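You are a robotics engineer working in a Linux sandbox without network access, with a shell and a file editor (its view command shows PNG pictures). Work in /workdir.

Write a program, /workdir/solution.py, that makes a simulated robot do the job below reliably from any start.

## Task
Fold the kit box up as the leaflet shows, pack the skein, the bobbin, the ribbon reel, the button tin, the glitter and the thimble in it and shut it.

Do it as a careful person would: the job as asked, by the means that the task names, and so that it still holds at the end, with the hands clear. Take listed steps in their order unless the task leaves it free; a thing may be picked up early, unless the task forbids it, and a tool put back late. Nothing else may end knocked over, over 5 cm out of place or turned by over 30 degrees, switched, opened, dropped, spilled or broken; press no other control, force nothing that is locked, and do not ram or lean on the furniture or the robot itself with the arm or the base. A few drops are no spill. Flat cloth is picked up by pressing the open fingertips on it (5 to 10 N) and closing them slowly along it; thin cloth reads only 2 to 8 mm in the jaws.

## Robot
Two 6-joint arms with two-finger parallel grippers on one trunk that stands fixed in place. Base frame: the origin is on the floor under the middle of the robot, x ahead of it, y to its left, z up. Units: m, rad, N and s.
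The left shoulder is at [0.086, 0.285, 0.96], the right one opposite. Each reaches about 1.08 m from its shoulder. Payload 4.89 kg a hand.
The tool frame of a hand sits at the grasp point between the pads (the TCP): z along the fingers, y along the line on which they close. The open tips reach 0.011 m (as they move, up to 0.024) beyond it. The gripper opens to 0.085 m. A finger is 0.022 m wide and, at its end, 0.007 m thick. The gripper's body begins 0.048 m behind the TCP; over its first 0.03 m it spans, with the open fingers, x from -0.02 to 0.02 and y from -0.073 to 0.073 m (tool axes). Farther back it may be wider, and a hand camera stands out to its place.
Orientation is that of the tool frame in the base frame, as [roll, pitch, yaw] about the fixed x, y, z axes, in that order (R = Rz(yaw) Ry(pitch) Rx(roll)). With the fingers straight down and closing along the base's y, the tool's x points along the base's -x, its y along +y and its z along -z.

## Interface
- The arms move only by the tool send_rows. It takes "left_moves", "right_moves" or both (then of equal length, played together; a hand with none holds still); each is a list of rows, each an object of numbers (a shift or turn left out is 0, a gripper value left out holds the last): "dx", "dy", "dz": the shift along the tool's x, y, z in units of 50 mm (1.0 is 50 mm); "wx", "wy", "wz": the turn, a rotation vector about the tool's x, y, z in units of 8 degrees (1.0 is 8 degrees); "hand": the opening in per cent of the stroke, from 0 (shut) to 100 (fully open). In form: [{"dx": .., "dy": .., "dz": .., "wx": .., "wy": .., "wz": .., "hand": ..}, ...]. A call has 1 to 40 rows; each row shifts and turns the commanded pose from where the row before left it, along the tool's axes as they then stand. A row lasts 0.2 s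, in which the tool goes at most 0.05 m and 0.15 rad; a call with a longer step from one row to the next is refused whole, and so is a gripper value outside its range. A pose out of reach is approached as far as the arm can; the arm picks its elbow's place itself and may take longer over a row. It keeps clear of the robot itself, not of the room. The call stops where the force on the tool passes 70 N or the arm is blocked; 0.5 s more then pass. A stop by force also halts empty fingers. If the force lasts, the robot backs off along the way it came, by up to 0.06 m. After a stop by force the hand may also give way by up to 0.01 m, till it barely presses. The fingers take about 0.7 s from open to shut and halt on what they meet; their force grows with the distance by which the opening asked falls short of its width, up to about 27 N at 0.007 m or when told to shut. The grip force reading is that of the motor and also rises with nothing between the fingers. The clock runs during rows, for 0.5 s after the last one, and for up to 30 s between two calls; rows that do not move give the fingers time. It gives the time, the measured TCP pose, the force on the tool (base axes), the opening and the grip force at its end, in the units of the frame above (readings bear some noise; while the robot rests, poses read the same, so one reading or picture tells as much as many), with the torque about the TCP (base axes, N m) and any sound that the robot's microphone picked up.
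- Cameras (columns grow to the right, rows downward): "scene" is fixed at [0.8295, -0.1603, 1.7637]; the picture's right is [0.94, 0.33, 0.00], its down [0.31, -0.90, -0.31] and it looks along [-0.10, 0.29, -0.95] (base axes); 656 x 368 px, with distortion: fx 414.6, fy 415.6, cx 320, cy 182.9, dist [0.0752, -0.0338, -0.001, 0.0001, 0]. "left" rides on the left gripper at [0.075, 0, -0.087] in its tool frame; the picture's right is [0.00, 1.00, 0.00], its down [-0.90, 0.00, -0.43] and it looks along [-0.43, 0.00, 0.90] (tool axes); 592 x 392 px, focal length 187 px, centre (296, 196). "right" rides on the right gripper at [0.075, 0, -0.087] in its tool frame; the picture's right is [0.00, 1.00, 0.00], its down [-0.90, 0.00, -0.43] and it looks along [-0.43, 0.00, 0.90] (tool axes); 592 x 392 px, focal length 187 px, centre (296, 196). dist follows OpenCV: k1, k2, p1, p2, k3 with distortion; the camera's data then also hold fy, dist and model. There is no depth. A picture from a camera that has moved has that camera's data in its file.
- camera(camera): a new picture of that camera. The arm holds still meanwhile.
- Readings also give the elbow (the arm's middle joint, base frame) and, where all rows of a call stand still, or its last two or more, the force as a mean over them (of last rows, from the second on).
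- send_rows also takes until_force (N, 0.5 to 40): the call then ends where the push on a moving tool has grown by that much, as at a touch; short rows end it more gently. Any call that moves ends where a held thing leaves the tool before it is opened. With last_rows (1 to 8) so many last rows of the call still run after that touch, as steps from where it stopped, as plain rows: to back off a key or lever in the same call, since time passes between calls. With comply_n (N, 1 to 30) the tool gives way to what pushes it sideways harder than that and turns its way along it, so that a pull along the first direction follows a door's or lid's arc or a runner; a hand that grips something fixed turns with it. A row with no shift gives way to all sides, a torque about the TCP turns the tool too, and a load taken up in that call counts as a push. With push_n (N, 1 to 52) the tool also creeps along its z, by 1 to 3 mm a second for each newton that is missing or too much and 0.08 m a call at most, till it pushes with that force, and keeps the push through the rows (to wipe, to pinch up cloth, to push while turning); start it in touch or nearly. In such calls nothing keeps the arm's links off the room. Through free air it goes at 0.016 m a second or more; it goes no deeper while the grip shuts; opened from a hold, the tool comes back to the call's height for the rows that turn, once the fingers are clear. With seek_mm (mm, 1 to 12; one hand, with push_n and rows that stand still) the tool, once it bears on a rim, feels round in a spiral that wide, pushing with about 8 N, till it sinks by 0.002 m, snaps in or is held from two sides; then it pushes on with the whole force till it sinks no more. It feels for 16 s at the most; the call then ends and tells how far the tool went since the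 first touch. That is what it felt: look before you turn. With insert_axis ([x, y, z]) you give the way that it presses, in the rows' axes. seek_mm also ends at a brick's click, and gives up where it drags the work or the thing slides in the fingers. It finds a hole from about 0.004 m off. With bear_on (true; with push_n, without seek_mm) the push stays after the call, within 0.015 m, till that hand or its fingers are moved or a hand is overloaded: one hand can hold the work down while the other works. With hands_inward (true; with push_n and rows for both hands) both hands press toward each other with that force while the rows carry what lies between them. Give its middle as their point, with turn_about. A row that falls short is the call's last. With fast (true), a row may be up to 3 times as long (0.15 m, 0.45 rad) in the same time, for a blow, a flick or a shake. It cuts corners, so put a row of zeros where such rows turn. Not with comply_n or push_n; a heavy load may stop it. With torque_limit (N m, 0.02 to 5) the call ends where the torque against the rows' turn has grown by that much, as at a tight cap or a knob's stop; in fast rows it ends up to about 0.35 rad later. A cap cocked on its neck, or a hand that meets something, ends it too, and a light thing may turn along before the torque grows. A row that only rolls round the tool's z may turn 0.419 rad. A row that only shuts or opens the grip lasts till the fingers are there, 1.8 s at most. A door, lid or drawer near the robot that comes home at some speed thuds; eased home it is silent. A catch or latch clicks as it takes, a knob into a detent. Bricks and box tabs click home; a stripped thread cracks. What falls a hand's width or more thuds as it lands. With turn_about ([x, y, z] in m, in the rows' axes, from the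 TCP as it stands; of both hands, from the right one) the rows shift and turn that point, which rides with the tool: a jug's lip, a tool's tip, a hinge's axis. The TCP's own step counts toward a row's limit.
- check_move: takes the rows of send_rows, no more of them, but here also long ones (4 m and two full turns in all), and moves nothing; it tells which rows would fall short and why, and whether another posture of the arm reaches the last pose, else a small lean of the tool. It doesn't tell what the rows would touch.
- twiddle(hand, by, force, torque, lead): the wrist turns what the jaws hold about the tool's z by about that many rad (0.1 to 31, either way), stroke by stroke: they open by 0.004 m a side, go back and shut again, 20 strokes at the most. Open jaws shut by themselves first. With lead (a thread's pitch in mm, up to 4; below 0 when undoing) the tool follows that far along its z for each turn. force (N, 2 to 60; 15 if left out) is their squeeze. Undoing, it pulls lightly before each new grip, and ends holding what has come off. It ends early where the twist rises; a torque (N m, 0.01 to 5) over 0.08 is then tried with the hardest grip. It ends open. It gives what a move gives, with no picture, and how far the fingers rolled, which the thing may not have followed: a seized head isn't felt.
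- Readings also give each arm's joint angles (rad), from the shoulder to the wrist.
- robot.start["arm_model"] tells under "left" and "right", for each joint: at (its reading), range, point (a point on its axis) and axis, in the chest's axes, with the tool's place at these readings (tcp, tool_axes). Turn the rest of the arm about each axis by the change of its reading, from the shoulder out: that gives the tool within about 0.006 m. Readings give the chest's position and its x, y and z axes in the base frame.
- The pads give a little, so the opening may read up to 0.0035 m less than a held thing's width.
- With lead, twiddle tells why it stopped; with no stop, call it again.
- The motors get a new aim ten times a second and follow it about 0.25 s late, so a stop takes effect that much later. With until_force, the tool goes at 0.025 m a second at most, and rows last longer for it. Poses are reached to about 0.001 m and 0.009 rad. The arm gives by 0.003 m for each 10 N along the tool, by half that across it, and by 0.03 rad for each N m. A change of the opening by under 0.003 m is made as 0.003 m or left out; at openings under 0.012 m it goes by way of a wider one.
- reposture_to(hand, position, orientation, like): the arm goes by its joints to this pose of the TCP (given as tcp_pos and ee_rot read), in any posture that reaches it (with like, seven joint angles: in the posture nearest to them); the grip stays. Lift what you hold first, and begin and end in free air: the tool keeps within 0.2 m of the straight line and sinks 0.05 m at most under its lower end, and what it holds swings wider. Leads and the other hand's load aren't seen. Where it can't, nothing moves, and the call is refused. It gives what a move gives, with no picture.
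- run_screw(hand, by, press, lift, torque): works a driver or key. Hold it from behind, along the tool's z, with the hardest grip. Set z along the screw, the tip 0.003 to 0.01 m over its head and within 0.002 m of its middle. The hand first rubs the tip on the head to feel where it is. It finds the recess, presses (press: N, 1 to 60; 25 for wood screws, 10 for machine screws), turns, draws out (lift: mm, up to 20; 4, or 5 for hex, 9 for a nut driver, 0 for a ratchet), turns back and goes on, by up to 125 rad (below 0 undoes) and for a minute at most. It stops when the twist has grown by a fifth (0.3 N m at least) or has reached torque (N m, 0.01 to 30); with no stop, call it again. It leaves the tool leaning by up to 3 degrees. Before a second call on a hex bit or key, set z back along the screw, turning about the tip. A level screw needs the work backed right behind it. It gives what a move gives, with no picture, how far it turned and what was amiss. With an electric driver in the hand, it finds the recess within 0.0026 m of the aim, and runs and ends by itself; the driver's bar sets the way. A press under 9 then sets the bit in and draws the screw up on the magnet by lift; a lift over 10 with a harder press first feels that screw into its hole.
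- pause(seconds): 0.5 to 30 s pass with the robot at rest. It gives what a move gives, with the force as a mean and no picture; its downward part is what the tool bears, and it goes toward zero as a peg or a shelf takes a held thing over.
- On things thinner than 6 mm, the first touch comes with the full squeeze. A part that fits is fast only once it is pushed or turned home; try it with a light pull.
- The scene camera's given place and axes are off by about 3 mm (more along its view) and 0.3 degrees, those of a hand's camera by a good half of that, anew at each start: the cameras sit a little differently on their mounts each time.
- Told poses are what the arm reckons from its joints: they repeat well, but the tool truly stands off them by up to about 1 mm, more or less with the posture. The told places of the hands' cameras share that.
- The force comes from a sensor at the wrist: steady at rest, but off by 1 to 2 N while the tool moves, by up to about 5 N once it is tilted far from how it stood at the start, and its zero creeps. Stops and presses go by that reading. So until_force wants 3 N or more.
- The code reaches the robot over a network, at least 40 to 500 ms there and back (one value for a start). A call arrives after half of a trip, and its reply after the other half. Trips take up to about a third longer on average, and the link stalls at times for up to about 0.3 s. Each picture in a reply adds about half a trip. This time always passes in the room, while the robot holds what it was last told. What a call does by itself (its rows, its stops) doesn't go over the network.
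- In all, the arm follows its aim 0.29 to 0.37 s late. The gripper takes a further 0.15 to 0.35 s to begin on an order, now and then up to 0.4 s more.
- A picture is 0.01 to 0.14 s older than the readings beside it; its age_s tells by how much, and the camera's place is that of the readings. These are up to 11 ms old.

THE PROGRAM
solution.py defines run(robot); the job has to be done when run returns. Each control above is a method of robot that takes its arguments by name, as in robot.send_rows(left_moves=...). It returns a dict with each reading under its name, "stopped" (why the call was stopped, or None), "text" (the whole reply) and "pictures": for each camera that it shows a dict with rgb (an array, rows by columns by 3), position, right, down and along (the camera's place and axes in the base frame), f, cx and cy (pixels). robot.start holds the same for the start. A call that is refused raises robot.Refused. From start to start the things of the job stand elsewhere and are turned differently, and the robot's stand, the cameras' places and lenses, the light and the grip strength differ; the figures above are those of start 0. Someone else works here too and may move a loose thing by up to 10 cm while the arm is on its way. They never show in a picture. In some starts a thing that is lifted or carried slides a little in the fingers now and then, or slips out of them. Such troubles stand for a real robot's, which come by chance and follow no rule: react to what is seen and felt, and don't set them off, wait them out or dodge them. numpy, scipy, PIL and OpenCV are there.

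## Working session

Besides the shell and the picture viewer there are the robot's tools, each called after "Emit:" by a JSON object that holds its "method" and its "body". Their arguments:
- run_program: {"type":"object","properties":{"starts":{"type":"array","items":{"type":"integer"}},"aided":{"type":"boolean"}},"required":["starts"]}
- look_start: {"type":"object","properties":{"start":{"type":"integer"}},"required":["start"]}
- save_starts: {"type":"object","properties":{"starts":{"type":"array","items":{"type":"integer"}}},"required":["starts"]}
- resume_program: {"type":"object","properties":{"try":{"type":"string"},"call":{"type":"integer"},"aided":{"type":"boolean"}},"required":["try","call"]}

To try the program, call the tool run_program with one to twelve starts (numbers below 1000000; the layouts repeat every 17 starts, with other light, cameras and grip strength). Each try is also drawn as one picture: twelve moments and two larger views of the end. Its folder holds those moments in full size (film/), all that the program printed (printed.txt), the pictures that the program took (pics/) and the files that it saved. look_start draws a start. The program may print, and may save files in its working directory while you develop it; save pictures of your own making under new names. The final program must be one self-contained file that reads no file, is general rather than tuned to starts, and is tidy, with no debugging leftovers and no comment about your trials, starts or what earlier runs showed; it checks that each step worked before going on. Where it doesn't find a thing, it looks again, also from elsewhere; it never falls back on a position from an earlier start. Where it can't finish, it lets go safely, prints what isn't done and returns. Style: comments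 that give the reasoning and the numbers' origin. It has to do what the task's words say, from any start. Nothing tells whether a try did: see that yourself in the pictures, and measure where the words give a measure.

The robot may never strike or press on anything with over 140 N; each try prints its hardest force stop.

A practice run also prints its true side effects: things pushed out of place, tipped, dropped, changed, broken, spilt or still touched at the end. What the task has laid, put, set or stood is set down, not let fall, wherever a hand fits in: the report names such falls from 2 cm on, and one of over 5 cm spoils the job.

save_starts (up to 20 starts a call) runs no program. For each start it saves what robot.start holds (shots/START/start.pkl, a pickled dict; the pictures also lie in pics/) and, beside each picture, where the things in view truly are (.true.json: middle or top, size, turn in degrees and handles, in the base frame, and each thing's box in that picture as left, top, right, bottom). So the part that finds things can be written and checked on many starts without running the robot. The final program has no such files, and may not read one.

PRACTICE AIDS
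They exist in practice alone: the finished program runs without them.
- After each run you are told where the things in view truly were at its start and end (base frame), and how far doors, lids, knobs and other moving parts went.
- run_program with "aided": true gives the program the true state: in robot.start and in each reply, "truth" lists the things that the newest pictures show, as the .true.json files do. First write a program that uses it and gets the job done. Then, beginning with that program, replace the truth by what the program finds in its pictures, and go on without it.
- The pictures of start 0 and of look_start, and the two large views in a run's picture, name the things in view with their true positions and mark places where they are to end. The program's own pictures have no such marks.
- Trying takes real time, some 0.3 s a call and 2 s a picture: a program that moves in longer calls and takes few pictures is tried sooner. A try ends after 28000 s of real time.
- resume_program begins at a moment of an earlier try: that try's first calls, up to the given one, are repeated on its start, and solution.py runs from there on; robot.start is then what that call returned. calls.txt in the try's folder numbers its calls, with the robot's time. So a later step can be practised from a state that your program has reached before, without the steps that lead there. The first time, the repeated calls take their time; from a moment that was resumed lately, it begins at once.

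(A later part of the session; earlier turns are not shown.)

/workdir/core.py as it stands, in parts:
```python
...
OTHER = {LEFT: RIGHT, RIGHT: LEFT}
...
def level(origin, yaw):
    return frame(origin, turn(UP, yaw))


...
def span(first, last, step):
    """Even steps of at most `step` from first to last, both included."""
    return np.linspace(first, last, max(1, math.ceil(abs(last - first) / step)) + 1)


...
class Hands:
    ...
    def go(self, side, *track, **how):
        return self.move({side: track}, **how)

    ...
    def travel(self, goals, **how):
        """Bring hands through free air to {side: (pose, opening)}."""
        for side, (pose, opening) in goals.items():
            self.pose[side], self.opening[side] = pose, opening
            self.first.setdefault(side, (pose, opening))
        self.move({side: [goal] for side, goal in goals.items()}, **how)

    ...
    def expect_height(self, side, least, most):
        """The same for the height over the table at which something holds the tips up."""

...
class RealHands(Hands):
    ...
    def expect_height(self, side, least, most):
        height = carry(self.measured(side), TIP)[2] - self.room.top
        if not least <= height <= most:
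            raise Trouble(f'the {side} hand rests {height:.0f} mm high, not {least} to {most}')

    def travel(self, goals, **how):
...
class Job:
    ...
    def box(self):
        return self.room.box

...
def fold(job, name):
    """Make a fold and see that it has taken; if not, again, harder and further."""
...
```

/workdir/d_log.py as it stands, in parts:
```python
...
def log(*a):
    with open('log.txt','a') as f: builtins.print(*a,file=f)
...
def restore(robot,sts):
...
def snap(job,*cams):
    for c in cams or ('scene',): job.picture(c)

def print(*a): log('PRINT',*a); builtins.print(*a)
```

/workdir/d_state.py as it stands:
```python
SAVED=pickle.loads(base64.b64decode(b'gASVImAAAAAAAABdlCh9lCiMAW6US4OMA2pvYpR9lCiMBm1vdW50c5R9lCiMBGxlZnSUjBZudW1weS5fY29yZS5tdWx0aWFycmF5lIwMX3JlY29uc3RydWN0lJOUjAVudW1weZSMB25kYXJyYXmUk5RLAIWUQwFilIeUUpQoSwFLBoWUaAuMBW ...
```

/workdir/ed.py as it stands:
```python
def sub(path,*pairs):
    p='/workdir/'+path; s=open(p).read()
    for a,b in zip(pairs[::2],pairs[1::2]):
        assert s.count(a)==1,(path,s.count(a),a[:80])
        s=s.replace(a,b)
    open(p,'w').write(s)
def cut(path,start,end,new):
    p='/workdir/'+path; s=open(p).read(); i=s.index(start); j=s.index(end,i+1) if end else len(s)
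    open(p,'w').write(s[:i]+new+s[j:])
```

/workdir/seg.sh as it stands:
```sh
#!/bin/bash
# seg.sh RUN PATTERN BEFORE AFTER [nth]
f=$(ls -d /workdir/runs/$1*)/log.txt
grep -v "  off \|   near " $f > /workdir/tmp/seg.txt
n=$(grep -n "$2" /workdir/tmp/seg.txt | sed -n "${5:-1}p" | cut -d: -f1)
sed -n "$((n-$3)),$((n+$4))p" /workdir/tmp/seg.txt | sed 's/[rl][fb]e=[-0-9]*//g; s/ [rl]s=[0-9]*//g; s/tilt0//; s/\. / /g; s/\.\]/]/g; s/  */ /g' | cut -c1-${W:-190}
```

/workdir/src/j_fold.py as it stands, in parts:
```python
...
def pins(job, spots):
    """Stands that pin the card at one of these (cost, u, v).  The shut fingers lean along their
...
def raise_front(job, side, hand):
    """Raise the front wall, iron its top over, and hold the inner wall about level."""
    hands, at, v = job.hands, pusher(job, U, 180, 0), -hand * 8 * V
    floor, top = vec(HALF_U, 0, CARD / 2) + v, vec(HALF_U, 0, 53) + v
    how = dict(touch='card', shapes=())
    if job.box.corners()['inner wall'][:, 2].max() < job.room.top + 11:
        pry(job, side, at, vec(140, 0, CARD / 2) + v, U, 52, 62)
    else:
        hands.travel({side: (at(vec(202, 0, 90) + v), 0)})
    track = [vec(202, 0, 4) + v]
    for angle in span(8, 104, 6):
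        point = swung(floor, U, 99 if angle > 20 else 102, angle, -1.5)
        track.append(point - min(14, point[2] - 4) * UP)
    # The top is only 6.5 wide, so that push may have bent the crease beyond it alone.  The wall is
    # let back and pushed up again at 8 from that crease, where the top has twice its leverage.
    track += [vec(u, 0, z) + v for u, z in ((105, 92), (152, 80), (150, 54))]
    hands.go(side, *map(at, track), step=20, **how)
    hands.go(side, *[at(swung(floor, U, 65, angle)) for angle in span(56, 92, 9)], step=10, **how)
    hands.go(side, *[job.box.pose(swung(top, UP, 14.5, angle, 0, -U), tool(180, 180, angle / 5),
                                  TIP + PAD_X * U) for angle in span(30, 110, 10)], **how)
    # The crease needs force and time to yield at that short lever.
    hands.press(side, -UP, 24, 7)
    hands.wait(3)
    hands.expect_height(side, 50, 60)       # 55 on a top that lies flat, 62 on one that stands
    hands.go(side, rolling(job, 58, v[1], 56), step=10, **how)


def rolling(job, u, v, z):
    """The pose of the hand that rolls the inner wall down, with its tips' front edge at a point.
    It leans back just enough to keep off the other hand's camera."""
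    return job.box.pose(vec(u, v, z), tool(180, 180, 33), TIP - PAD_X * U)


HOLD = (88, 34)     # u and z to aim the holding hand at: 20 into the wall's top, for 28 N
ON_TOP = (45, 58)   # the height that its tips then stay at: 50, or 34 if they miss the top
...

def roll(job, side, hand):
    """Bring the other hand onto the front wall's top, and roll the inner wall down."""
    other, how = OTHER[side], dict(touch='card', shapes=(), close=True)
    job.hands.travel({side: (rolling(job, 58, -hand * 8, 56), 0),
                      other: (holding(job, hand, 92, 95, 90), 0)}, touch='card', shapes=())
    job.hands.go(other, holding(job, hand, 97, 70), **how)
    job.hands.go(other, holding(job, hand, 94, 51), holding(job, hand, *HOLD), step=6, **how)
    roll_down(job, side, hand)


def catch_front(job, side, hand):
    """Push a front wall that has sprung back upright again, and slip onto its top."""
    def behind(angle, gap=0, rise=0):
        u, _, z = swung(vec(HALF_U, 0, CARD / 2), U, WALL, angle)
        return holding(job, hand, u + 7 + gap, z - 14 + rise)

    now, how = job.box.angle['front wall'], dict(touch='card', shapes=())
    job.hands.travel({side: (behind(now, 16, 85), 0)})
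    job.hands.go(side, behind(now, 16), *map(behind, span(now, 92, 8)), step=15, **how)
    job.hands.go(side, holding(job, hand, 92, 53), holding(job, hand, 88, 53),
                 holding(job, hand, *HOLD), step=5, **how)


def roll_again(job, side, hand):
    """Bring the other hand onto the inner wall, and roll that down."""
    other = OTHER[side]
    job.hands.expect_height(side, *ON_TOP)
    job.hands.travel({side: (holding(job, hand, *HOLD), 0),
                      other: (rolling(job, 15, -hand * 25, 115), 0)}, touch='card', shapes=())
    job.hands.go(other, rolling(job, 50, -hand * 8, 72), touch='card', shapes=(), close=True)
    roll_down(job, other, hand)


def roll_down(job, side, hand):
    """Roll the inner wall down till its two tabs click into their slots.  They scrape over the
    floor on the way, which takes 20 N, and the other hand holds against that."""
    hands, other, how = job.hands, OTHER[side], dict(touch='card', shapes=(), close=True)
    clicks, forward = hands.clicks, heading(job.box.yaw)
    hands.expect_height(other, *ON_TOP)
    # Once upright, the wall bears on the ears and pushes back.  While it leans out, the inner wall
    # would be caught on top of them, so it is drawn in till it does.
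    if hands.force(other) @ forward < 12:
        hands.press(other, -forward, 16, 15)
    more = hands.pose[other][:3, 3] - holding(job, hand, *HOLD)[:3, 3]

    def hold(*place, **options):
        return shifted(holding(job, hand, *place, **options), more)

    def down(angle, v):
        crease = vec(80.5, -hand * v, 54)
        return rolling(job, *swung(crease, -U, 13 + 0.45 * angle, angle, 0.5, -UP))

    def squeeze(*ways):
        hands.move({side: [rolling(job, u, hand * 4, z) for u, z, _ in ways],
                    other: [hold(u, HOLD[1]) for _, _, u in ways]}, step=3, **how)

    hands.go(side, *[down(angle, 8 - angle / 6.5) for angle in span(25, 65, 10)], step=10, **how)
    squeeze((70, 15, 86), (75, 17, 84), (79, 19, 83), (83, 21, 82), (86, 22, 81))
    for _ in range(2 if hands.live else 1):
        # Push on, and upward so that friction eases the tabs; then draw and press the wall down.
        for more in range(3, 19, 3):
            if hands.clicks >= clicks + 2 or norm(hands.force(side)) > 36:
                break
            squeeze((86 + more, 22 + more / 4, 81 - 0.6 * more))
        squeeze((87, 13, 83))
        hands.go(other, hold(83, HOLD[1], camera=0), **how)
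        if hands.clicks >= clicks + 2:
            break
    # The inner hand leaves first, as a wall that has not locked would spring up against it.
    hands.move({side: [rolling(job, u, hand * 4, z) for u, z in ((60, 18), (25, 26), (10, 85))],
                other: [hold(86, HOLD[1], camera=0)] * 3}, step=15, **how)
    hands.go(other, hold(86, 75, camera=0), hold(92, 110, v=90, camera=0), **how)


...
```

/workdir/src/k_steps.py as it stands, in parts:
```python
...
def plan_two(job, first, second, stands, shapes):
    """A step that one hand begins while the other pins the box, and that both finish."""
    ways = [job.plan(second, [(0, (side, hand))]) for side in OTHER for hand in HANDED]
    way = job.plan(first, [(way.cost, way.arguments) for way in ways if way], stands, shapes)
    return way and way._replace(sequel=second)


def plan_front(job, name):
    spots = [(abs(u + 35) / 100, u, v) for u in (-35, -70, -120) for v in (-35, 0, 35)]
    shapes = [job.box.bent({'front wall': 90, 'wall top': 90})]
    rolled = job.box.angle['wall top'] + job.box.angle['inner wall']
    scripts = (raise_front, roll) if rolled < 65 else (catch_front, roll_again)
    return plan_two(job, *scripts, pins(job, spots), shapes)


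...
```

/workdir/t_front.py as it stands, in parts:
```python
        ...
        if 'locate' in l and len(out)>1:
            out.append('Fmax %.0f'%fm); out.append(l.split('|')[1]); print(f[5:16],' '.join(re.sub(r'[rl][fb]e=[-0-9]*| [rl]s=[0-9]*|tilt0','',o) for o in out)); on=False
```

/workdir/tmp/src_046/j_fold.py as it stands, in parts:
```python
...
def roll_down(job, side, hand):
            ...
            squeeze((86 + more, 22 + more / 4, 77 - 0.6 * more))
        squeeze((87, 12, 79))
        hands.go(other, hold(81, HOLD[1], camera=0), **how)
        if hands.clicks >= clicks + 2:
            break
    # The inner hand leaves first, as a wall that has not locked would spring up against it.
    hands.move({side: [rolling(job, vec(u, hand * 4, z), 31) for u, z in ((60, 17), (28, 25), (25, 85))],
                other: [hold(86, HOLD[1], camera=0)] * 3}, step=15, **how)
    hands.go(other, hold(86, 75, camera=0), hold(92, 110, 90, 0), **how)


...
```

```bash
cd /workdir && cat src/i_look.py; sed -n '/^def edge_tally/,$p' src/e_see.py
```

```text
# ---------------------------------------------------------------------------------------------
# Looking
# ---------------------------------------------------------------------------------------------

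def survey(job):
    """Find the blank, the table and the leaflet, and learn how the cameras sit on their mounts."""
    hands, room = job.hands, job.room
    pictures = job.pictures_in(hands.reply)
    hands.move({side: [shifted(pose, UP * max(5, room.top + 330 - pose[2, 3]))]
                for side, pose in hands.pose.items()}, step=45)
    box = search_box(Box((0, 0, room.top), 0), pictures, range(-180, 180, 4), vec(600, 100), 560)
    room.box = box = fit_box(box, pictures, dict(x=20, y=20, z=20, yaw=5), mounts=MOUNT_DOUBT)[0]
    room.table = find_table(pictures, box)
    for camera in (0, 90, -90, 180):
        room.leaflet = find_leaflet(pictures, box)
        if room.leaflet is not None:
            break
        pictures += job.view(carry(box.frame, (0, 100, 0)), 430, cameras=[box.yaw + camera])
    else:
        raise Trouble('the leaflet was not found, so the arms cannot keep clear of it')
    # Two pictures with the camera on opposite sides tell its mount's error from the blank's place.
    for side, camera in ((LEFT, -90), (LEFT, 90), (RIGHT, 90), (RIGHT, -90)):
        pictures += job.view(carry(box.frame, (-30, 0, 0)), 260, [side],
                             [box.yaw + camera + more for more in (0, -25, 25)])
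    room.box = fit_box(box, pictures, dict(x=5, y=5, z=5, yaw=1), mounts=MOUNT_DOUBT)[0]
    room.top = job.box.origin[2] = feel_top(job)
    for mount in job.mounts.values():
        mount[:] = 0
    room.box = fit_box(job.box, pictures, dict(x=5, y=5, yaw=1), mounts=MOUNT_DOUBT)[0]
    borne, expected = edge_tally(job.box, pictures, PANELS)
    if borne < 0.5 * expected:
        raise Trouble('the flat blank was not found')
    room.table[2, 3] = room.leaflet[2, 3] = room.top
    return pictures


def feel_top(job):
    """The table's height, from a touch on the blank."""
    def touch(job, side, camera):
        job.hands.travel({side: (job.box.pose(vec(-30, 0, 90), tool(camera)), 0)})
        job.hands.nudge(side, -82 * UP, step=20, touch='card')
        job.hands.press(side, -UP, 10, 18)

    way = job.plan(touch, [(0, (side, camera)) for side in OTHER for camera in range(0, 360, 90)],
                   job.parking)
    if way is None:
        raise NoWay('the blank is out of reach')
    job.begin(way)
    touch(job, *way.arguments)
    side = way.arguments[0]
    height = carry(job.hands.measured(side), TIP)[2] - CARD
    job.hands.nudge(side, 90 * UP)
    return height


def look(job, changed=(), pictures=None):
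    """Find the box anew, and the angles of the `changed` panels: first from where the hands are,
    then from right above, and at last by a search all round."""
    pictures = pictures or [job.picture(side) for side in OTHER]
    target = np.mean([job.box.corners()[name].mean(0) for name in ('floor', *changed)], axis=0)
    for attempt in range(5):
        box, sure = locate(job.box, pictures, changed)
        if not sure and attempt > 1:
            box = search_box(job.box, pictures, job.box.yaw + span(-60, 60, 3), job.box.origin, 160)
            box, sure = locate(box, pictures, changed)
        if sure:
            job.place_box(box)
            return
        if attempt == 1:
            pictures.append(job.picture('scene'))
        cameras = job.box.yaw + 135 * attempt + vec(-45, 0, 45) if attempt else range(0, 360, 45)
        pictures += job.view(target, 260 + 30 * attempt, cameras=cameras)
    # A panel that shows too little of itself is put where it fits best, if all else fits.
    box, sure = locate(box, pictures)
    if not sure:
        raise Trouble('the box was not seen well enough')
    job.place_box(box)


def look_at_lid(job):
    """Find how the lid stands: roughly, so that the hands can keep clear of it, and then from both
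    sides and from behind, where a gap under it shows."""
    pictures = [job.picture(camera) for camera in job.mounts]
    job.place_box(swing_lid(job.box, pictures))
    for camera in (90, -90, 180):
        pictures += job.view(job.box.origin + WALL * UP, 270,
                             cameras=job.box.yaw + camera + vec(0, -25, 25))
    job.place_box(swing_lid(job.box, pictures))
    look(job, pictures=pictures)


def glance(job, cameras=OTHER):
    """Correct the box's place from where the hands are, if it is seen well enough from there."""
    if job.hands.live:
        box, sure = locate(job.box, [job.picture(camera) for camera in cameras])
        if sure:
            job.place_box(box)


def find(job, name):
    """Find a thing anew: from above its place, with the camera on several sides, and at last from
    all over the table.  In good views it has a likeness of 0.5 to 0.9, while other things, edges
    and shadows seldom get to 0.4."""
    room, pictures, last = job.room, [], job.room.things[name]
    spots = grid(room.table, span(120, 780, 220), span(110, 550, 220)).reshape(-1, 3)
    spots = [last.middle()] * 3 + sorted(spots, key=lambda spot: norm(spot - last.middle()))
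    for attempt, spot in enumerate(spots):
        cameras = 135 * attempt + vec(-45, 0, 45) if attempt else range(0, 360, 45)
        pictures = pictures[-2:] + job.view(spot, 260, cameras=cameras)
        match = match_near(room, last, pictures)
        if match.likeness < 0.5:
            # It may have been moved by 100, or have slipped from the fingers and tipped over.
            # What looks like it elsewhere has to do so from right above as well.
            other = match_far(room, name, pictures, spot, 150)
            if other.likeness > max(match.likeness, 0.35):
                pictures += job.view(other.thing.middle(), 240)
                match = match_far(room, name, pictures, other.thing.middle(), 50)
        if match.likeness > 0.42:
            room.things[name] = match.thing
            return
    raise Trouble(f'the {name} was not found')


def find_all(job, pictures):
    """Find the six things.  The blank takes up the near half of the table, and has been seen."""
    room = job.room
    for spot in grid(room.table, (560, 780), (110, 300)).reshape(-1, 3):
        pictures += job.view(spot, 300)
    middle = carry(room.table, (*TABLE_SIZE / 2, 0))
    for name in SIZES:
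        match = match_far(room, name, pictures, middle, 550, tips=[0])
        room.things[name] = match.thing
        if match.likeness < 0.5:
            find(job, name)


def check_things(job, pictures, wanted=()):
    """See that the `wanted` things are where they are taken to be.  Find them anew if not, and so
    any other thing whose place these pictures show to be bare."""
    for name, thing in list(job.room.things.items()):
        match = match_near(job.room, thing, pictures)
        if name not in wanted:
            gone = match.views > 0.9 and match.likeness < 0.15
        elif match.likeness > 0.5:
            gone, job.room.things[name] = False, match.thing
        else:
            # A thing loses its gloss in the hand's shadow, so in its place a faint likeness does.
            gone = match.likeness < 0.25 or apart(match.thing.frame, thing.frame)[0] > 4
        if gone:
            find(job, name)


def edge_tally(box, pictures, names):
    """How many edge points of these panels the pictures bear out, and how many they should."""
    misses = np.concatenate([edge_misses(picture, *visible_edges(box, picture, names)[2:], 2)
                             for picture in pictures])
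    return np.nansum(np.exp(-(misses / 1.5) ** 2)), len(misses)


def fit_box(box, pictures, doubt, names=PANELS, searches=(8, 4, 2, 2), mounts=None):
    """Move and bend a copy of `box` till the edges of the named panels lie on those seen.

    `doubt` holds the standard error of each part of the pose and each angle that may change;
    `mounts`, that of a camera's six mount errors if they are to be found as well.  Returns the
    box and the standard errors that are left.
    """
    box, keys = copy.deepcopy(box), list(doubt)
    cameras = sorted({picture.camera for picture in pictures}) if mounts is not None else []
    prior = 1 / np.concatenate([list(doubt.values()), *[mounts] * len(cameras)]) ** 2
    total, radian = np.zeros(len(prior)), math.radians(1)
    for search in searches:
        frames, slopes, misses = box.panel_frames(), [], []
        for picture in pictures:
            numbers, places, pixels, normals, lines = visible_edges(box, picture, names)
            miss = edge_misses(picture, pixels, normals, lines, search)
            # `pull` is the change of the miss for a shift of the point, first in the camera's axes.
            local = carry(invert(picture.pose), places)
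            pull = normals / dot(normals, normals)[:, None] * picture.focal / local[:, 2:]
            pull = np.column_stack([pull, -dot(pull, local[:, :2]) / local[:, 2]])
            by_mount = -np.hstack([pull, radian * np.cross(local, pull)])
            pull = pull @ picture.pose[:3, :3].T
            slope = dict(zip(POSE, [*pull.T, radian * np.cross(places - box.origin, pull)[:, 2]]))
            for name in set(keys) & set(PANELS):
                _, crease, out, _ = PANELS[name]
                axis = frames[name][:3, :3] @ vec(out[1], -out[0], 0)
                moves = np.array([False] + [name in lineage(other) for other in PANELS])[numbers]
                lever = places - carry(frames[name], crease)
                slope[name] = moves * radian * (np.cross(lever, pull) @ axis)
            slopes.append(np.column_stack([slope[key] for key in keys] + [
                by_mount * (camera == picture.camera) for camera in cameras]))
            misses.append(miss)
        slopes, misses = np.vstack(slopes), np.concatenate(misses)
        slopes, misses = slopes[np.isfinite(misses)], misses[np.isfinite(misses)]
        # Least squares that lets go of wrong matches step by step.  Neighbouring points err
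        # alike, so each one counts as if it were good to 1.5 pixels only.
        change = np.zeros(len(prior))
        for width in np.geomspace(search, 0.7, 8):
            weights = (1 + ((misses - slopes @ change) / width) ** 2) ** -2 / 1.5 ** 2
            information = slopes.T * weights @ slopes + np.diag(prior)
            change = np.linalg.solve(information, slopes.T @ (weights * misses) - prior * total)
        total += change
        for key, amount in zip(keys, change):
            if key in PANELS:
                box.angle[key] += amount
            elif key == 'yaw':
                box.yaw += amount
            else:
                box.origin[POSE.index(key)] += amount
        for camera, amount in zip(cameras, change[len(keys):].reshape(-1, 6)):
            pictures[0].mounts[camera] += amount
    return box, dict(zip(keys, np.sqrt(np.diag(np.linalg.inv(information)))))


def red_map(pictures, points):
    """Seen from above: 1 where these points show red, -1 where they do not, 0 where unseen."""
    votes = seen = 0
    for picture in pictures:
        pixels = picture.project(points)
        clear = sample(picture.clear, pixels)
        votes = votes + clear * np.clip((sample(picture.redness, pixels) - 0.25) / 0.1, -1, 1)
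        seen = seen + clear
    return (votes / np.maximum(seen, 1)).astype(np.float32)


def search_box(box, pictures, yaws, middle, far):
    """The box where its outline from above best covers red and is ringed by not red, among these
    yaws and within `far` of `middle`."""
    cell, half = 4, 95      # the blank reaches 355 from the floor's middle, and the ring 20 more
    offsets = np.arange(-far // cell - half, far // cell + half + 1) * cell
    seen = red_map(pictures, grid(frame(vec(*middle[:2], box.origin[2])), offsets, offsets))
    best = (-np.inf, None)
    for yaw in yaws:
        trial = box.bent({})
        trial.origin, trial.yaw = vec(0, 0, 0), yaw
        shape = np.zeros((2 * half + 1,) * 2, np.float32)
        for corners in trial.corners().values():
            cv2.fillPoly(shape, [np.round(8 * (corners[:, :2] / cell + half)).astype(np.int32)], 1,
                         shift=3)
        scores = cv2.matchTemplate(seen, 2 * shape - cv2.dilate(shape, np.ones((11, 11))),
                                   cv2.TM_CCORR)
        _, score, _, (column, row) = cv2.minMaxLoc(scores)
        if score > best[0]:
            trial.origin = vec(*middle[:2] + offsets[[column + half, row + half]], box.origin[2])
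            best = score, trial
    return best[1]


def swing_lid(box, pictures):
    """The box whose outline best covers the red in these pictures, with its lid swung anywhere
    from open to shut.  A shut lid has hardly any edges of its own to be found by."""
    reds = [cv2.resize(picture.clear * np.clip((picture.redness - 0.25) / 0.1, -1, 1), None,
                       fx=0.5, fy=0.5, interpolation=cv2.INTER_AREA) for picture in pictures]

    def trial(x, y, yaw, wall, both):
        wall = np.clip(wall, 20, 92)
        lid = np.clip(both - wall, 0, min(100, 181 - wall))
        flap = np.interp(wall + lid, (155, 170), (70, 88))
        angles = {'back wall': wall, 'lid': lid, 'flap': flap}
        return Box(box.origin + (x, y, 0), box.yaw + yaw).bent({**box.angle, **angles})

    def cover(values):
        total, panels = 0, trial(*values).corners().values()
        for picture, red in zip(pictures, reds):
            shape = np.zeros(red.shape, np.uint8)
            for corners in panels:
                eighths = np.round(4 * picture.project(corners) - 2).astype(np.int32)
                cv2.fillPoly(shape, [eighths], 1, shift=3)
            total += cv2.mean(red, shape)[0] * cv2.countNonZero(shape)
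        return total

    def climb(values):
        ways = np.vstack([np.diag(way * vec(2, 2, 0.7, 2, 1)) for way in (1, -1)])
        for size in (8, 4, 2, 1):
            while cover(better := max(values + size * ways, key=cover)) > cover(values):
                values = better
        return values

    # From shut, ajar, sprung back and wide open.
    starts = [vec(0, 0, 0, wall, both) for wall, both in ((88, 180), (85, 150), (50, 98), (32, 33))]
    return trial(*max(map(climb, starts), key=cover))


def locate(box, pictures, changed=()):
    """Fit a box that may have slid a little, and whose `changed` panels may stand at any angle.
    Returns it, and whether the pictures bear it out well enough to work by."""
    riders = {key: [] for key in (None, *changed)}
    for name in PANELS:
        riders[next((key for key in lineage(name) if key in changed), None)].append(name)
    pose = dict(x=10, y=10, yaw=4)
    box = fit_box(box, pictures, pose, riders[None], (10, 5, 3))[0]
    for name in changed:
        def merit(trial):
            borne, expected = edge_tally(trial, pictures, riders[name])
            return borne - 0.3 * expected - abs(trial.angle[name] - box.angle[name]) / 100

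        angles = span(-60 if 'ear' in name else 0, 93 if 'wall' in name else 135, 3)
        # The front wall's three creases are mostly bent alike, and spring back alike.
        for alike in [riders[name], ['inner wall'], [name]] if name == 'front wall' else [[name]]:
            box = max((box.bent(dict.fromkeys(alike, angle)) for angle in angles), key=merit)
            if box.angle[name] > 80:
                break
    fast = LOCKED if box.angle['inner wall'] > 80 and 'front wall' not in changed else ()
    doubt = {name: 6 if name in changed else 2.5 for name in PANELS
             if name in changed or box.angle[name] and name not in fast}
    box, left = fit_box(box, pictures, {**pose, **doubt}, searches=(3, 2, 2))
    tallies = [edge_tally(box, pictures, names) for names in [PANELS, *map(riders.get, changed)]]
    # Well enough: half of the edges are seen, the place is good to 1 and each angle to 3.
    error = max(left['x'], left['y'], 3 * left['yaw'], *(left[name] / 3 for name in changed))
    return box, error < 1 and all(borne > max(0.45 * expected, 5) for borne, expected in tallies)
```

```bash
cd /workdir && cat > t_share.py <<'EOF'
import re,glob,sys,numpy as np
good=[];bad=[]
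for pat in sys.argv[1:]:
  for f in sorted(glob.glob('runs/%s*/log.txt'%pat)):
    for l in open(f):
        m=re.search(r"locate (\d+) True \['(\d+)/(\d+)'.*true@\[([^\]]*)\] (\S+)",l)
        if m:
            e=np.hypot(*[float(x) for x in m[4].split()]); s=int(m[2])/int(m[3])
            (bad if e>5 or abs(float(m[5]))>2 else good).append(s)
            if e>5 or abs(float(m[5]))>2: print(f[5:16],l.strip()[:60],m[4],m[5])
print(len(good),np.percentile(good,[0,1,5,10,25,50,90]).round(2),np.round(bad,2))
EOF
python t_share.py 056 058 060 064
```

```text
056_start0/ locate 2 True ['245/426'] est@[608.4 103.9 739.3] -2.9 rs=90 -9.3 -1.4 -0.1
064_start17 locate 5 True ['517/850', '0/9'] est@[597.4 111.3 739.9] 1.3 22.6 -1.8 -0.3
1075 [0.57 0.61 0.68 0.71 0.77 0.81 0.89] [0.58 0.61]
```

```bash
cd /workdir && export OMP_NUM_THREADS=1 OPENBLAS_NUM_THREADS=1 && cat recs.py && cp -r src tmp/src_A && cat > e.py <<'EOF'
from ed import *
sub('src/j_fold.py','''    hands.go(side, rolling(job, 58, v[1], 56), step=10, **how)
''','''    # Let go inward and up, as the wall springs back outward.
    hands.go(side, *[rolling(job, u, v[1], z) for u, z in ((72, 70), (70, 130))], step=15, **how)
    job.box.angle.update({'front wall': 50, 'wall top': 50, 'inner wall': 20})
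    catch_front(job, side, hand)
''','"""Raise the front wall, iron its top over, and hold the inner wall about level."""','"""Raise the front wall, iron its top over, and catch hold of that."""')
cut('src/j_fold.py','def roll(job, side, hand):','def catch_front(','')
cut('src/j_fold.py','def roll_again(','    def down(angle, v):','''def roll(job, other, hand):
    """Roll the inner wall down till its two tabs click into their slots.  They scrape over the
    floor on the way, which takes 20 N, and the `other` hand holds against that."""
    hands, side, how = job.hands, OTHER[other], dict(touch='card', shapes=(), close=True)
    hold, clicks = functools.partial(holding, job, hand), job.hands.clicks

''')
sub('src/j_fold.py','''    hands.go(side, *[down(angle, 8 - angle / 6.5) for angle in span(25, 65, 10)], step=10, **how)
''','''    hands.expect_height(other, *ON_TOP)
    hands.travel({other: (hold(*HOLD), 0), side: (rolling(job, 15, -hand * 25, 115), 0)},
                 touch='card', shapes=())
    hands.go(side, rolling(job, 50, -hand * 8, 72), **how)
    hands.go(side, *[down(angle, 8 - angle / 6.5) for angle in span(25, 65, 10)], step=10, **how)
''',"hold(92, 110, v=90, camera=0)","hold(92, 110, 90, 0)")
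sub('src/k_steps.py','''    scripts = (raise_front, roll) if rolled < 65 else (catch_front, roll_again)
    return plan_two(job, *scripts, pins(job, spots), shapes)
''','''    return plan_two(job, raise_front if rolled < 65 else catch_front, roll, pins(job, spots), shapes)
''')
EOF
python e.py; cat > d_x.py <<'EOF'
_catch=catch_front
def catch_front(job,side,hand):
    if job.hands.live: snap(job,side)
    _catch(job,side,hand)
    if job.hands.live: snap(job,side)
@guarded
def run(robot):
    job=restore(robot,SAVED)
    fold(job,'front wall')
EOF
python build.py d_log.py d_state.py d_x.py
```

```text
from dev import *
import re
def load(run):
    """list of dicts with pic, box (belief), truth"""
    run=glob.glob(f'/workdir/runs/{run}*')[0]; rec=pickle.load(open(run+'/rec.pkl','rb'))
    files=sorted(f[:-4] for f in glob.glob(run+'/pics/*.png') if '/000_' not in f)
    js=[json.load(open(f+'.json')) if __import__('os').path.exists(f+'.json') else None for f in files]
    out=[]; k=0
    for r in rec:
        cam,s=list(r['pictures'].items())[0]
        while k<len(files) and not (files[k].endswith(cam) and (cam=='scene' or np.allclose(js[k]['position'],s['position'],atol=2e-4))): k+=1
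        if k>=len(files): break
        s=dict(s,rgb=cv2.imread(files[k]+'.png')[:,:,::-1].copy()); k+=1
        b=None
        if r['box']: b=Box(*r['box'][:2]); b.angle=dict(r['box'][2])
        tt=r.get('truth') or []; tt=tt.get('things',tt) if isinstance(tt,dict) else tt
        out.append(dict(n=r['n'],pic=Picture(s,cam,arms_of(r),copy.deepcopy(r['mounts'])),box=b,truth={t['name']:t for t in tt},file=files[k-1],r=r))
    return out
TNAME={'right side':'left side','left side':'right side','right front ear':'left front ear','left front ear':'right front ear','right back ear':'left back ear','left back ear':'right back ear','right wing':'left lid wing','left wing':'right lid wing','flap':'lid flap'}
def true_box(e):
    b=e['box'].bent({}); t=e['truth']['kit box']; b.origin[:2]=1000*vec(*t['centre'][:2]); b.yaw=t['yaw']-90
    for n in PANELS:
        t=e['truth'].get('kit box '+TNAME.get(n,n))
        if t and 'now' in t: b.angle[n]=t['now']
    return b
```

Emit:
{"method": "resume_program", "body": {"try": "060_start17", "call": 131, "aided": true}}

```text
start 17: the program ran to its end; ended at 442 s after 90 calls; force stops 1, the hardest at 70 N; side effects: none; picture: runs/065_start17/film.png
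truly, at the start (base frame, m): kit box middle [0.626, 0.231, 0.741], turned 103.0 degrees; skein middle [1.079, 0.239, 0.756], turned -86.0 degrees; kit box inside top [0.625, 0.231, 0.743], turned 103.0 degrees; bobbin middle [0.88, 0.362, 0.753], turned 143.0 degrees; ribbon reel middle [1.035, 0.065, 0.749], turned 67.0 degrees; button tin middle [0.951, 0.15, 0.75], turned -91.0 degrees; glitter middle [0.825, 0.07, 0.752], turned -24.0 degrees; thimble middle [1.004, 0.141, 0.751], turned 42.0 degrees; kit box right back ear middle [0.491, 0.32, 0.741], turned to 0.0 degrees (shut 90.0, open 0.0); kit box right side middle [0.6, 0.345, 0.741], turned to 0.0 degrees (shut 90.0, open 0.0); kit box back wall middle [0.517, 0.206, 0.741], turned to -0.0 degrees (shut 90.0, open 0.0); leaflet middle [0.735, 0.502, 0.873], turned 2.0 degrees; kit box right lid wing middle [0.385, 0.285, 0.741], turned to 0.0 degrees (shut 90.0, open 0.0); kit box right front ear middle [0.71, 0.371, 0.741], turned to -0.0 degrees (shut 90.0, open 0.0); kit box lid middle [0.413, 0.182, 0.741], turned to 0.0 degrees (shut 90.0, open 0.0); kit box left back ear middle [0.544, 0.092, 0.741], turned to 0.0 degrees (shut 90.0, open 0.0)
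truly, at the end (base frame, m): kit box middle [0.562, 0.098, 0.741], turned 86.0 degrees; skein middle [1.079, 0.239, 0.756], turned -86.0 degrees; kit box inside top [0.561, 0.098, 0.743], turned 86.0 degrees; bobbin middle [0.88, 0.362, 0.753], turned 143.0 degrees; ribbon reel middle [1.035, 0.065, 0.749], turned 67.0 degrees; button tin middle [0.951, 0.15, 0.75], turned -91.0 degrees; glitter middle [0.825, 0.07, 0.752], turned -24.0 degrees; thimble middle [1.004, 0.141, 0.751], turned 42.0 degrees; kit box wall top middle [0.646, 0.092, 0.792], turned to 92.8 degrees (shut 90.0, open 0.0); kit box left front ear middle [0.641, 0.03, 0.767], turned to 89.6 degrees (shut 90.0, open 0.0); kit box inner wall middle [0.642, 0.092, 0.767], turned to 86.4 degrees (shut 90.0, open 0.0); kit box left side middle [0.556, 0.007, 0.767], turned to 90.2 degrees (shut 90.0, open 0.0); kit box right side middle [0.569, 0.189, 0.767], turned to 90.0 degrees (shut 90.0, open 0.0); kit box front wall middle [0.649, 0.091, 0.767], turned to 89.5 degrees (shut 90.0, open 0.0); kit box left back ear middle [0.476, 0.041, 0.767], turned to 92.6 degrees (shut 90.0, open 0.0); kit box right back ear middle [0.485, 0.166, 0.767], turned to 92.4 degrees (shut 90.0, open 0.0)
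truly, parts that move: kit box right back ear turns from 90 (shut) to 0 (open) degrees: 0 at the start, 0 to 92.9 on the way, 92.4 at the end; kit box right side turns from 90 (shut) to 0 (open) degrees: 0 at the start, 0 to 90.1 on the way, 90 at the end; kit box back wall turns from 90 (shut) to 0 (open) degrees: -0 at the start, -0.1 to 1 on the way, 0 at the end; kit box right lid wing turns from 90 (shut) to 0 (open) degrees: 0 at the start, 0 to 0.1 on the way, 0.1 at the end; kit box right front ear turns from 90 (shut) to 0 (open) degrees: -0 at the start, -0 to 111.6 on the way, 89.6 at the end; kit box lid turns from 90 (shut) to 0 (open) degrees: 0 at the start, 0 to 0.8 on the way, -0 at the end; kit box left back ear turns from 90 (shut) to 0 (open) degrees: 0 at the start, 0 to 93.2 on the way, 92.6 at the end; kit box left front ear turns from 90 (shut) to 0 (open) degrees: 91.6 at the start, 89.4 to 111.7 on the way, 89.6 at the end
The front wall gave trouble: the right hand rests 35 mm high, not 45 to 58
The front wall is 27 degrees short
The front wall gave trouble: stopped in row 6 (right hand): the force on the tool passed its limit at 70 N (the readings are from after the stop)
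The front wall is 25 degrees short
```

```bash
cd /workdir && ./seg.sh 065 "begin" 0 70 | grep -v TRUE | (head -1; tail -n +20)
```

```text
 begin 4.8 raise_front ['right', -1] least 17 (array([-120., 35., 7]), [0.19, -0.32, -0.93])
```

```bash
cd /workdir && grep -v "TRUE\|  off " runs/065_start17/log.txt | sed 's/[rl][fb]e=[-0-9]*//g; s/ [rl]s=[0-9]*//g; s/tilt0//; s/\. / /g; s/\.\]/]/g; s/  */ /g; s/ w0.0//g' | cut -c1-150 | tail -n +18 | head -90
```

```text
146 t310 l[-120.7 34.2 6.3] F[-7 1 31] R[177.8 5.1 43.7] F[ 8 -2 6] 
147 t312 l[-120.7 34.2 6.3] F[-7 0 31] R[205.7 6.8 28.8] F[-0 0 0] 
148 t318 l[-120.6 34.2 6.3] F[-6 0 31] R[160.5 6.9 54.4] F[1 0 0] 
149 t321 l[-120.6 34.2 6.3] F[-6 -0 31] R[94.9 7 66.5] F[2 0 1] 
150 t323 l[-120.6 34.2 6.3] F[-6 -0 31] R[81.8 6.8 57.6] F[-1 -0 11] 
151 t325 l[-120.6 34.2 6.3] F[-6 0 31] R[82.7 6.7 55.4] F[-0 -1 15] 
152 t326 l[-120.5 34.3 6.3] F[-6 0 31] R[83 6.6 55 ] F[-1 -1 18] 
153 t329 l[-120.4 34.3 6.3] F[-6 0 30] r[83 6.7 54.8] F[-1 -2 17] 
154 t332 l[-120.4 34.2 6.3] F[-6 -0 31] R[ 60 7.5 122.9] F[-0 -0 1] 
155 pic right true@[-2 -0.9] -0.8 wt=53 iw=21
156 t336 l[-120.4 34.2 6.3] F[-6 0 31] R[147.2 -7.8 114.2] F[-0 0 0] 
157 t340 l[-120.4 34.2 6.3] F[-6 0 31] R[98.8 -8.1 42.8] F[10 1 2] 
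158 t342 l[-120.7 34.2 6.3] F[-7 0 31] R[98.1 -9.6 40.4] F[17 -2 5] 
159 pic right true@[-2 -1.9] -0.8 fw=91 wt=53 iw=21
160 t344 L[-120.3 34.6 77.1] F[ 0 -0 -1] 
PRINT The front wall gave trouble: the right hand rests 35 mm high, not 45 to 58
161 t346 L[-130.1 51.7 124.8] F[ 0 -0 -1] 
162 t349 R[ 91.2 -48.2 125.3] F[ 0 0 -1] 
163 pic left true@[-38 1] -1.8 fw=51 wt=53 iw=21
164 pic right true@[-38 1] -1.8 fw=51 wt=53 iw=21
 locate 2 False ['152/488', '0/3'] est@[581.7 98.4 739.9] -2.5 fw=48 wt=48 iw=48 | true@[-37.7 -0.1] 0.5 fw=51 wt=53 iw=21
 begin 0.1 look_from ['right', ''] least 83 
165 t353 R[ 84.5 -35.1 161.5] F[ 1 0 -1] w85.0 
166 pic right true@[-38 1] -1.8 fw=51 wt=53 iw=21
 locate 3 False ['200/647', '0/41'] est@[580.5 98.5 739.9] -2.5 wt=58 iw=49 | true@[-36.5 -0.1] 0.5 fw=51 wt=53 iw=21
167 pic scene true@[-38 1] -1.8 fw=51 wt=53 iw=21
 begin 0.0 look_from ['right', ''] least 85 
168 t356 R[ 81.6 -33 190.6] F[ 0 0 -0] w85.0 
169 t357 
170 t359 R[ 85.2 -32.8 190.4] F[-1 0 0] w85.0 
171 pic right true@[-38 1] -1.8 fw=51 wt=53 iw=21
 locate 5 False ['455/1035', '0/0'] est@[574.3 98.8 739.9] -2.5 fw=90 wt=93 iw=93 | true@[-30.3 -0.1] 0.5 fw=51 wt=53 iw=21
 locate 5 True ['1011/1235', '45/68'] est@[544.8 101.2 739.9] -2.3 fw=53 wt=49 iw=23 | true@[-0.7 -1.3] 0.3 fw=51 wt=53 iw=21
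PRINT The front wall is 27 degrees short
 begin 2.4 catch_front ['right', -1] least 54 (array([-35., 0., 7]), [0.19, -0.32, -0.93])
172 t365 R[146.1 -7.2 115.3] F[ 0 -0 1] 
173 t367 L[-35.5 -0.7 76.9] F[-0 -0 -1] 
174 pic left true@[-0.7 -1.3] 0.3 fw=51 wt=53 iw=21
175 pic right true@[-0.7 -1.3] 0.3 fw=51 wt=53 iw=21
 locate 2 True ['236/269'] est@[545.1 101.2 739.9] -2.1 fw=54 wt=48 iw=23 | true@[-1.1 -1.3] 0.1 fw=51 wt=53 iw=21
 begin 2.4 catch_front ['right', -1] least 54 (array([-35., 0., 7]), [0.19, -0.32, -0.93])
176 t369 L[-35.9 -0.5 76.9] F[0 0 0] 
177 t370 L[-35.5 -0.7 13.2] F[ 0 -0 0] 
178 t372 L[-35.4 -0.9 6.6] F[-7 1 33] 
179 pic right true@[-1.1 -1.3] 0.1 fw=51 wt=53 iw=21
180 t373 l[-35.3 -0.9 6.5] F[-7 0 34] R[145.3 -7.5 117.1] F[ 0 -0 -0] 
181 t377 l[-35.3 -0.9 6.5] F[-7 0 34] R[100.8 -7.2 41.3] F[10 2 -0] 
182 t379 l[-35.3 -0.9 6.5] F[-5 0 33] R[98.3 -6.8 54 ] F[ 5 -2 32] 
183 pic right true@[-0.1 -1.2] 0.1 fw=81 wt=68 iw=21
184 t381 L[-35.2 -1.2 77.1] F[ 0 0 -0] r[98.7 -6.9 53.8] F[ 6 -1 33] 
185 t384 L[ 5.1 24.2 109.7] F[ 1 -0 1] r[98.7 -6.8 53.8] F[ 6 -0 33] 
186 t385 L[40.6 6.8 66.2] F[-0 -0 0] r[98.6 -6.8 53.8] F[ 5 0 34] 
187 t388 L[52.9 -3.3 9.8] F[-2 1 2] r[96 -6.2 51.6] F[ 1 -0 30] 
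188 t389 L[56.4 -4 9.9] F[-2 -1 2] R[96.5 -7.1 52.9] F[2 1 4] STOP stopped in row 6 (right hand): the force on the tool passed its limit at 70 ['stopp
PRINT The front wall gave trouble: stopped in row 6 (right hand): the force on the tool passed its limit at 70 N (the readings are from after the stop
189 t392 R[ 95.3 -48.7 123.4] F[-0 0 -0] 
190 t394 L[ 12.1 -3.7 123.9] F[ 0 -0 -0] 
191 pic left true@[17.9 -1.6] -0.9 fw=52 wt=55 iw=33
192 pic right true@[17.9 -1.6] -0.9 fw=52 wt=55 iw=33
 locate 2 False ['149/311', '0/0'] est@[551.6 100.9 739.9] -2.8 fw=83 wt=84 iw=84 | true@[11.5 -1.4] -0.2 fw=52 wt=55 iw=33
 begin 0.1 look_from ['right', ''] least 85 
193 t398 R[ 86.6 -32.5 159.6] F[-0 0 0] w85.0 
194 pic right true@[17.9 -1.6] -0.9 fw=52 wt=55 iw=33
 locate 3 False ['222/415', '0/0'] est@[551.4 100.4 739.9] -2.9 fw=83 wt=84 iw=84 | true@[11.7 -0.8] -0.1 fw=52 wt=55 iw=33
195 pic scene true@[17.9 -1.6] -0.9 fw=52 wt=55 iw=33
 begin 0.0 look_from ['right', ''] least 85 
196 t400 R[ 83.4 -31.5 189.3] F[ 0 0 -0] w85.0 
197 pic right true@[17.9 -1.6] -0.9 wt=55 iw=33
 locate 5 False ['518/710', '0/0'] est@[563.2 99.4 739.9] -2.8 fw=96 wt=84 iw=84 | true@[-0.2 -0.4] -0.2 wt=55 iw=33
 locate 5 True ['810/959', '8/9'] est@[563.9 99.6 739.9] -2.8 fw=55 wt=52 iw=32 | true@[-0.8 -0.6] -0.2 wt=55 iw=33
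PRINT The front wall is 25 degrees short
 begin 2.2 catch_front ['right', -1] least 64 (array([-35., 0., 7]), [0.37, -0.0, -0.93])
198 t407 R[143.9 -6.3 116 ] F[-1 0 1] 
199 t408 L[-34.4 0.4 76.3] F[-0 -0 -0] 
200 pic left true@[-0.8 -0.6] -0.2 fw=52 iw=33
201 pic right true@[-0.8 -0.6] -0.2 fw=52 wt=55 iw=33
 locate 2 True ['252/281'] est@[564.3 99.9 739.9] -2.6 fw=55 wt=52 iw=32 | true@[-1.2 -0.9] -0.4 fw=52 wt=55 iw=33
 begin 2.2 catch_front ['right', -1] least 64 (array([-35., -0., 7]), [0.37, -0.0, -0.93])
202 t410 L[-34.7 0.2 76.4] F[ 0 -0 0] 
203 t412 L[-34.2 0.5 11.9] F[-1 -0 1] 
204 t413 L[-34.3 0.4 6.2] F[-6 4 34] 
205 pic right true@[-1.2 -0.9] -0.4 fw=51 wt=55 iw=32
206 t415 l[-34.3 0.4 6.2] F[-6 4 33] R[143.4 -6.6 115.8] F[ 0 -0 0] 
207 t418 l[-34.4 0.3 6.2] F[-6 4 34] R[100.1 -7.3 39.7] F[12 0 -3] 
208 t420 l[-34.7 0.1 6.2] F[-5 4 33] R[96.2 -7.1 53.2] F[ 4 -1 35] 
209 pic right true@[-1.2 -0.9] -0.4 fw=85 wt=67 iw=32
210 t423 L[-34.4 0.3 76.5] F[0 0 0] r[96.8 -7.1 52.9] F[ 4 -2 35] 
211 t425 L[ 6.8 24.3 107.9] F[-0 1 0] r[96.8 -7 52.9] F[ 4 -1 35] 
212 t426 L[41.3 8 64.7] F[ 1 -0 0] r[96.7 -7 52.9] F[ 4 -1 35] 
213 t428 L[54 -1.6 9.3] F[-3 1 4] r[94.9 -6.7 51.1] F[ 1 -1 32] 
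```

```bash
cd /workdir && cat > t_land.py <<'EOF'
import re,glob,sys
for pat in sys.argv[1:]:
  for f in sorted(glob.glob('runs/%s*/log.txt'%pat)):
    L=[l.rstrip() for l in open(f) if '  off ' not in l and ' near ' not in l and 'TRUE' not in l]
    def P(l):
        return {m[1]:([float(x) for x in m[2].split()],[float(x) for x in m[3].split()]) for m in re.finditer(r' ([LRlr])\[([^\]]*)\] F\[([^\]]*)\]',l)}
    on=False
    for i,l in enumerate(L):
        if l.startswith('    begin') and 'raise_front' in l: on=True
        if not on: continue
        for k,(p,F) in P(l).items():
            if k in 'LR' and 97<p[0]<108 and 68<p[2]<76 and on:
                out=[]
                for m in L[i+1:i+4]:
                    d={a.upper():b for a,b in P(m).items()}
                    o='R' if k=='L' else 'L'
                    s=''
                    for h in (k,o):
                        if h in d: s+='%5.1f,%4.1f F%3.0f,%2.0f '%(d[h][0][0],d[h][0][2],d[h][1][0],d[h][1][2])
                        else: s+=' '*19
                    out.append(s+('c' if 'click' in m else ' '))
                print(f[5:16],'|'.join(out)); on=False
EOF
python t_land.py 056 058 060
```

```text
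056_start0/ 100.0,55.2 F  6,35  49.6,52.0 F -1, 5  | 95.4,60.1 F -5,45  51.0,31.1 F-18,45  | 92.9,56.7 F  6,37  71.6,13.0 F-16,-1  
056_start1/  97.6,53.3 F  5,30                     | 95.7,51.6 F  0,27  52.4,12.3 F -3, 5  | 97.9,52.4 F 23,25  68.3,15.7 F-23, 3  
056_start4/  98.8,54.5 F  6,29                     | 96.0,51.8 F  1,25  53.2,10.2 F -3, 3  | 98.1,52.8 F 24,24  68.5,14.1 F-24, 3  
056_start6/  99.2,54.7 F  6,32  48.3,51.3 F -1, 4  | 96.5,52.1 F  0,28  52.8,10.4 F -3, 2  | 96.5,52.5 F 21,26  69.6,14.8 F-18, 1  
056_start7/  97.0,52.5 F  4,29                     | 95.5,50.7 F  1,26  53.2,12.3 F -2, 2  | 96.7,51.6 F 26,24  68.6,15.7 F-24,-0  
056_start8/  98.5,54.4 F  8,27                     | 95.6,51.8 F  0,24  52.7,10.4 F -0, 3  | 96.9,52.5 F 21,22  68.6,14.0 F-19, 2  
058_start10  99.7,54.4 F  8,28                     | 96.9,51.4 F  1,26  53.5, 9.7 F -1, 2  | 97.9,52.3 F 25,22  68.1,13.3 F-22, 2  
058_start11  98.1,55.4 F  9,29  48.5,50.8 F  2, 3  | 93.8,54.9 F -3,30  52.1,11.2 F -1, 6  | 94.6,55.4 F 18,28  67.9,12.1 F-21,-4  
058_start12  99.4,54.3 F  7,31                     | 96.2,51.3 F  2,26  53.2, 9.6 F -2, 3  | 98.3,51.9 F 24,23  69.7,13.5 F-21, 2  
058_start13  99.1,55.0 F  6,34  49.2,51.7 F -0, 4  | 96.4,52.6 F  0,31  53.6,10.3 F -2, 3  | 96.3,53.2 F 20,28  70.0,13.8 F-20, 0  
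058_start14  95.7,54.1 F  6,26                     | 93.7,51.7 F  1,24  53.3, 9.7 F -3, 3  | 95.9,52.1 F 23,22  69.9,13.4 F-21, 1  
058_start15  98.7,54.3 F  5,33                     | 96.6,52.1 F  1,29  52.6,10.5 F -3,-0  | 96.7,52.5 F 22,26  68.9,14.1 F-22,-2  
058_start16  97.0,53.4 F  4,29                     | 95.4,51.6 F -1,26  54.6,10.0 F -3, 3  | 94.6,52.5 F 20,24  71.7,14.1 F-18, 2 c
058_start6/  98.7,55.3 F  6,36  48.2,50.3 F -1, 4  | 94.9,54.5 F -3,35  52.6,10.9 F -5, 7  | 95.7,55.0 F 20,32  67.5,11.5 F-25,-0  
058_start7/  97.6,53.7 F  7,30                     | 95.3,51.0 F  1,28  54.2,10.5 F -1, 2  | 96.6,52.0 F 25,25  69.8,14.6 F-20,-0  
058_start9/  97.5,54.8 F  8,29                     | 93.9,53.9 F -2,30  53.7,10.0 F -1, 6  | 96.6,54.8 F 23,29  68.8,12.1 F-22, 2  
060_start17  99.2,55.6 F 10,33  48.8,52.3 F -1, 5  |100.4,61.5 F  0, 5  48.9,40.4 F -4,10  |                                       
060_start18  97.8,52.5 F  5,27                     | 95.6,50.2 F  1,25  52.4, 9.7 F -4, 5  | 97.3,51.1 F 25,23  69.7,13.0 F-21, 3  
060_start19  98.6,53.0 F  5,28                     | 96.2,50.4 F  1,24  53.5,10.0 F -2, 3  | 98.0,51.3 F 23,22  68.3,14.4 F-24, 3  
060_start20  98.3,53.9 F  6,29                     | 95.6,51.1 F  0,26  53.3,10.0 F -5, 4  | 97.3,52.1 F 24,22  69.4,13.5 F-23, 2  
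060_start21  98.7,54.9 F  8,28  48.1,50.4 F  1, 4  | 95.9,52.1 F  1,25  52.9, 9.7 F -1, 3  | 96.8,52.7 F 21,24  69.1,13.8 F-20, 4  
060_start22  99.7,55.8 F  8,36  48.6,51.6 F -1, 3  | 95.5,55.3 F -4,37  52.4,11.7 F -6, 7  | 95.0,55.7 F 14,35  67.9,12.4 F-24,-3  
060_start23  99.8,54.5 F  9,32  48.3,50.3 F -1, 4  | 96.6,52.1 F  1,30  52.8, 9.5 F -4, 5  | 97.1,52.5 F 22,28  68.5,13.1 F-22, 1  
060_start27  99.7,54.8 F 10,29  48.9,50.8 F -1, 3  | 97.1,52.3 F  2,26  54.2, 9.8 F -2, 2  | 96.8,52.6 F 22,24  69.1,13.4 F-23, 2  
060_start28  97.7,54.8 F  8,27                     | 94.4,54.0 F -2,28  53.1,12.1 F -2, 6  | 96.3,55.2 F 22,25  68.9,13.9 F-24, 1  
060_start30  98.9,55.0 F  6,33  48.0,50.9 F -0, 4  | 94.5,56.2 F -7,36  51.1,13.9 F -6,13  | 94.3,55.5 F 13,33  68.3,11.7 F-19,-3  
060_start32  99.4,55.3 F  7,33  48.4,50.9 F -2, 3  | 96.3,53.1 F  1,31  52.7, 9.4 F -6, 4  | 96.7,53.4 F 20,27  69.0,12.5 F-22, 1  
060_start33  82.2,56.9 F -1,11 -120.4, 6.7 F -8,31  | 83.1,54.8 F -0,17 -120.4, 6.7 F -8,31  | 83.1,54.7 F -2,22 -120.4, 6.7 F -7,31  
```

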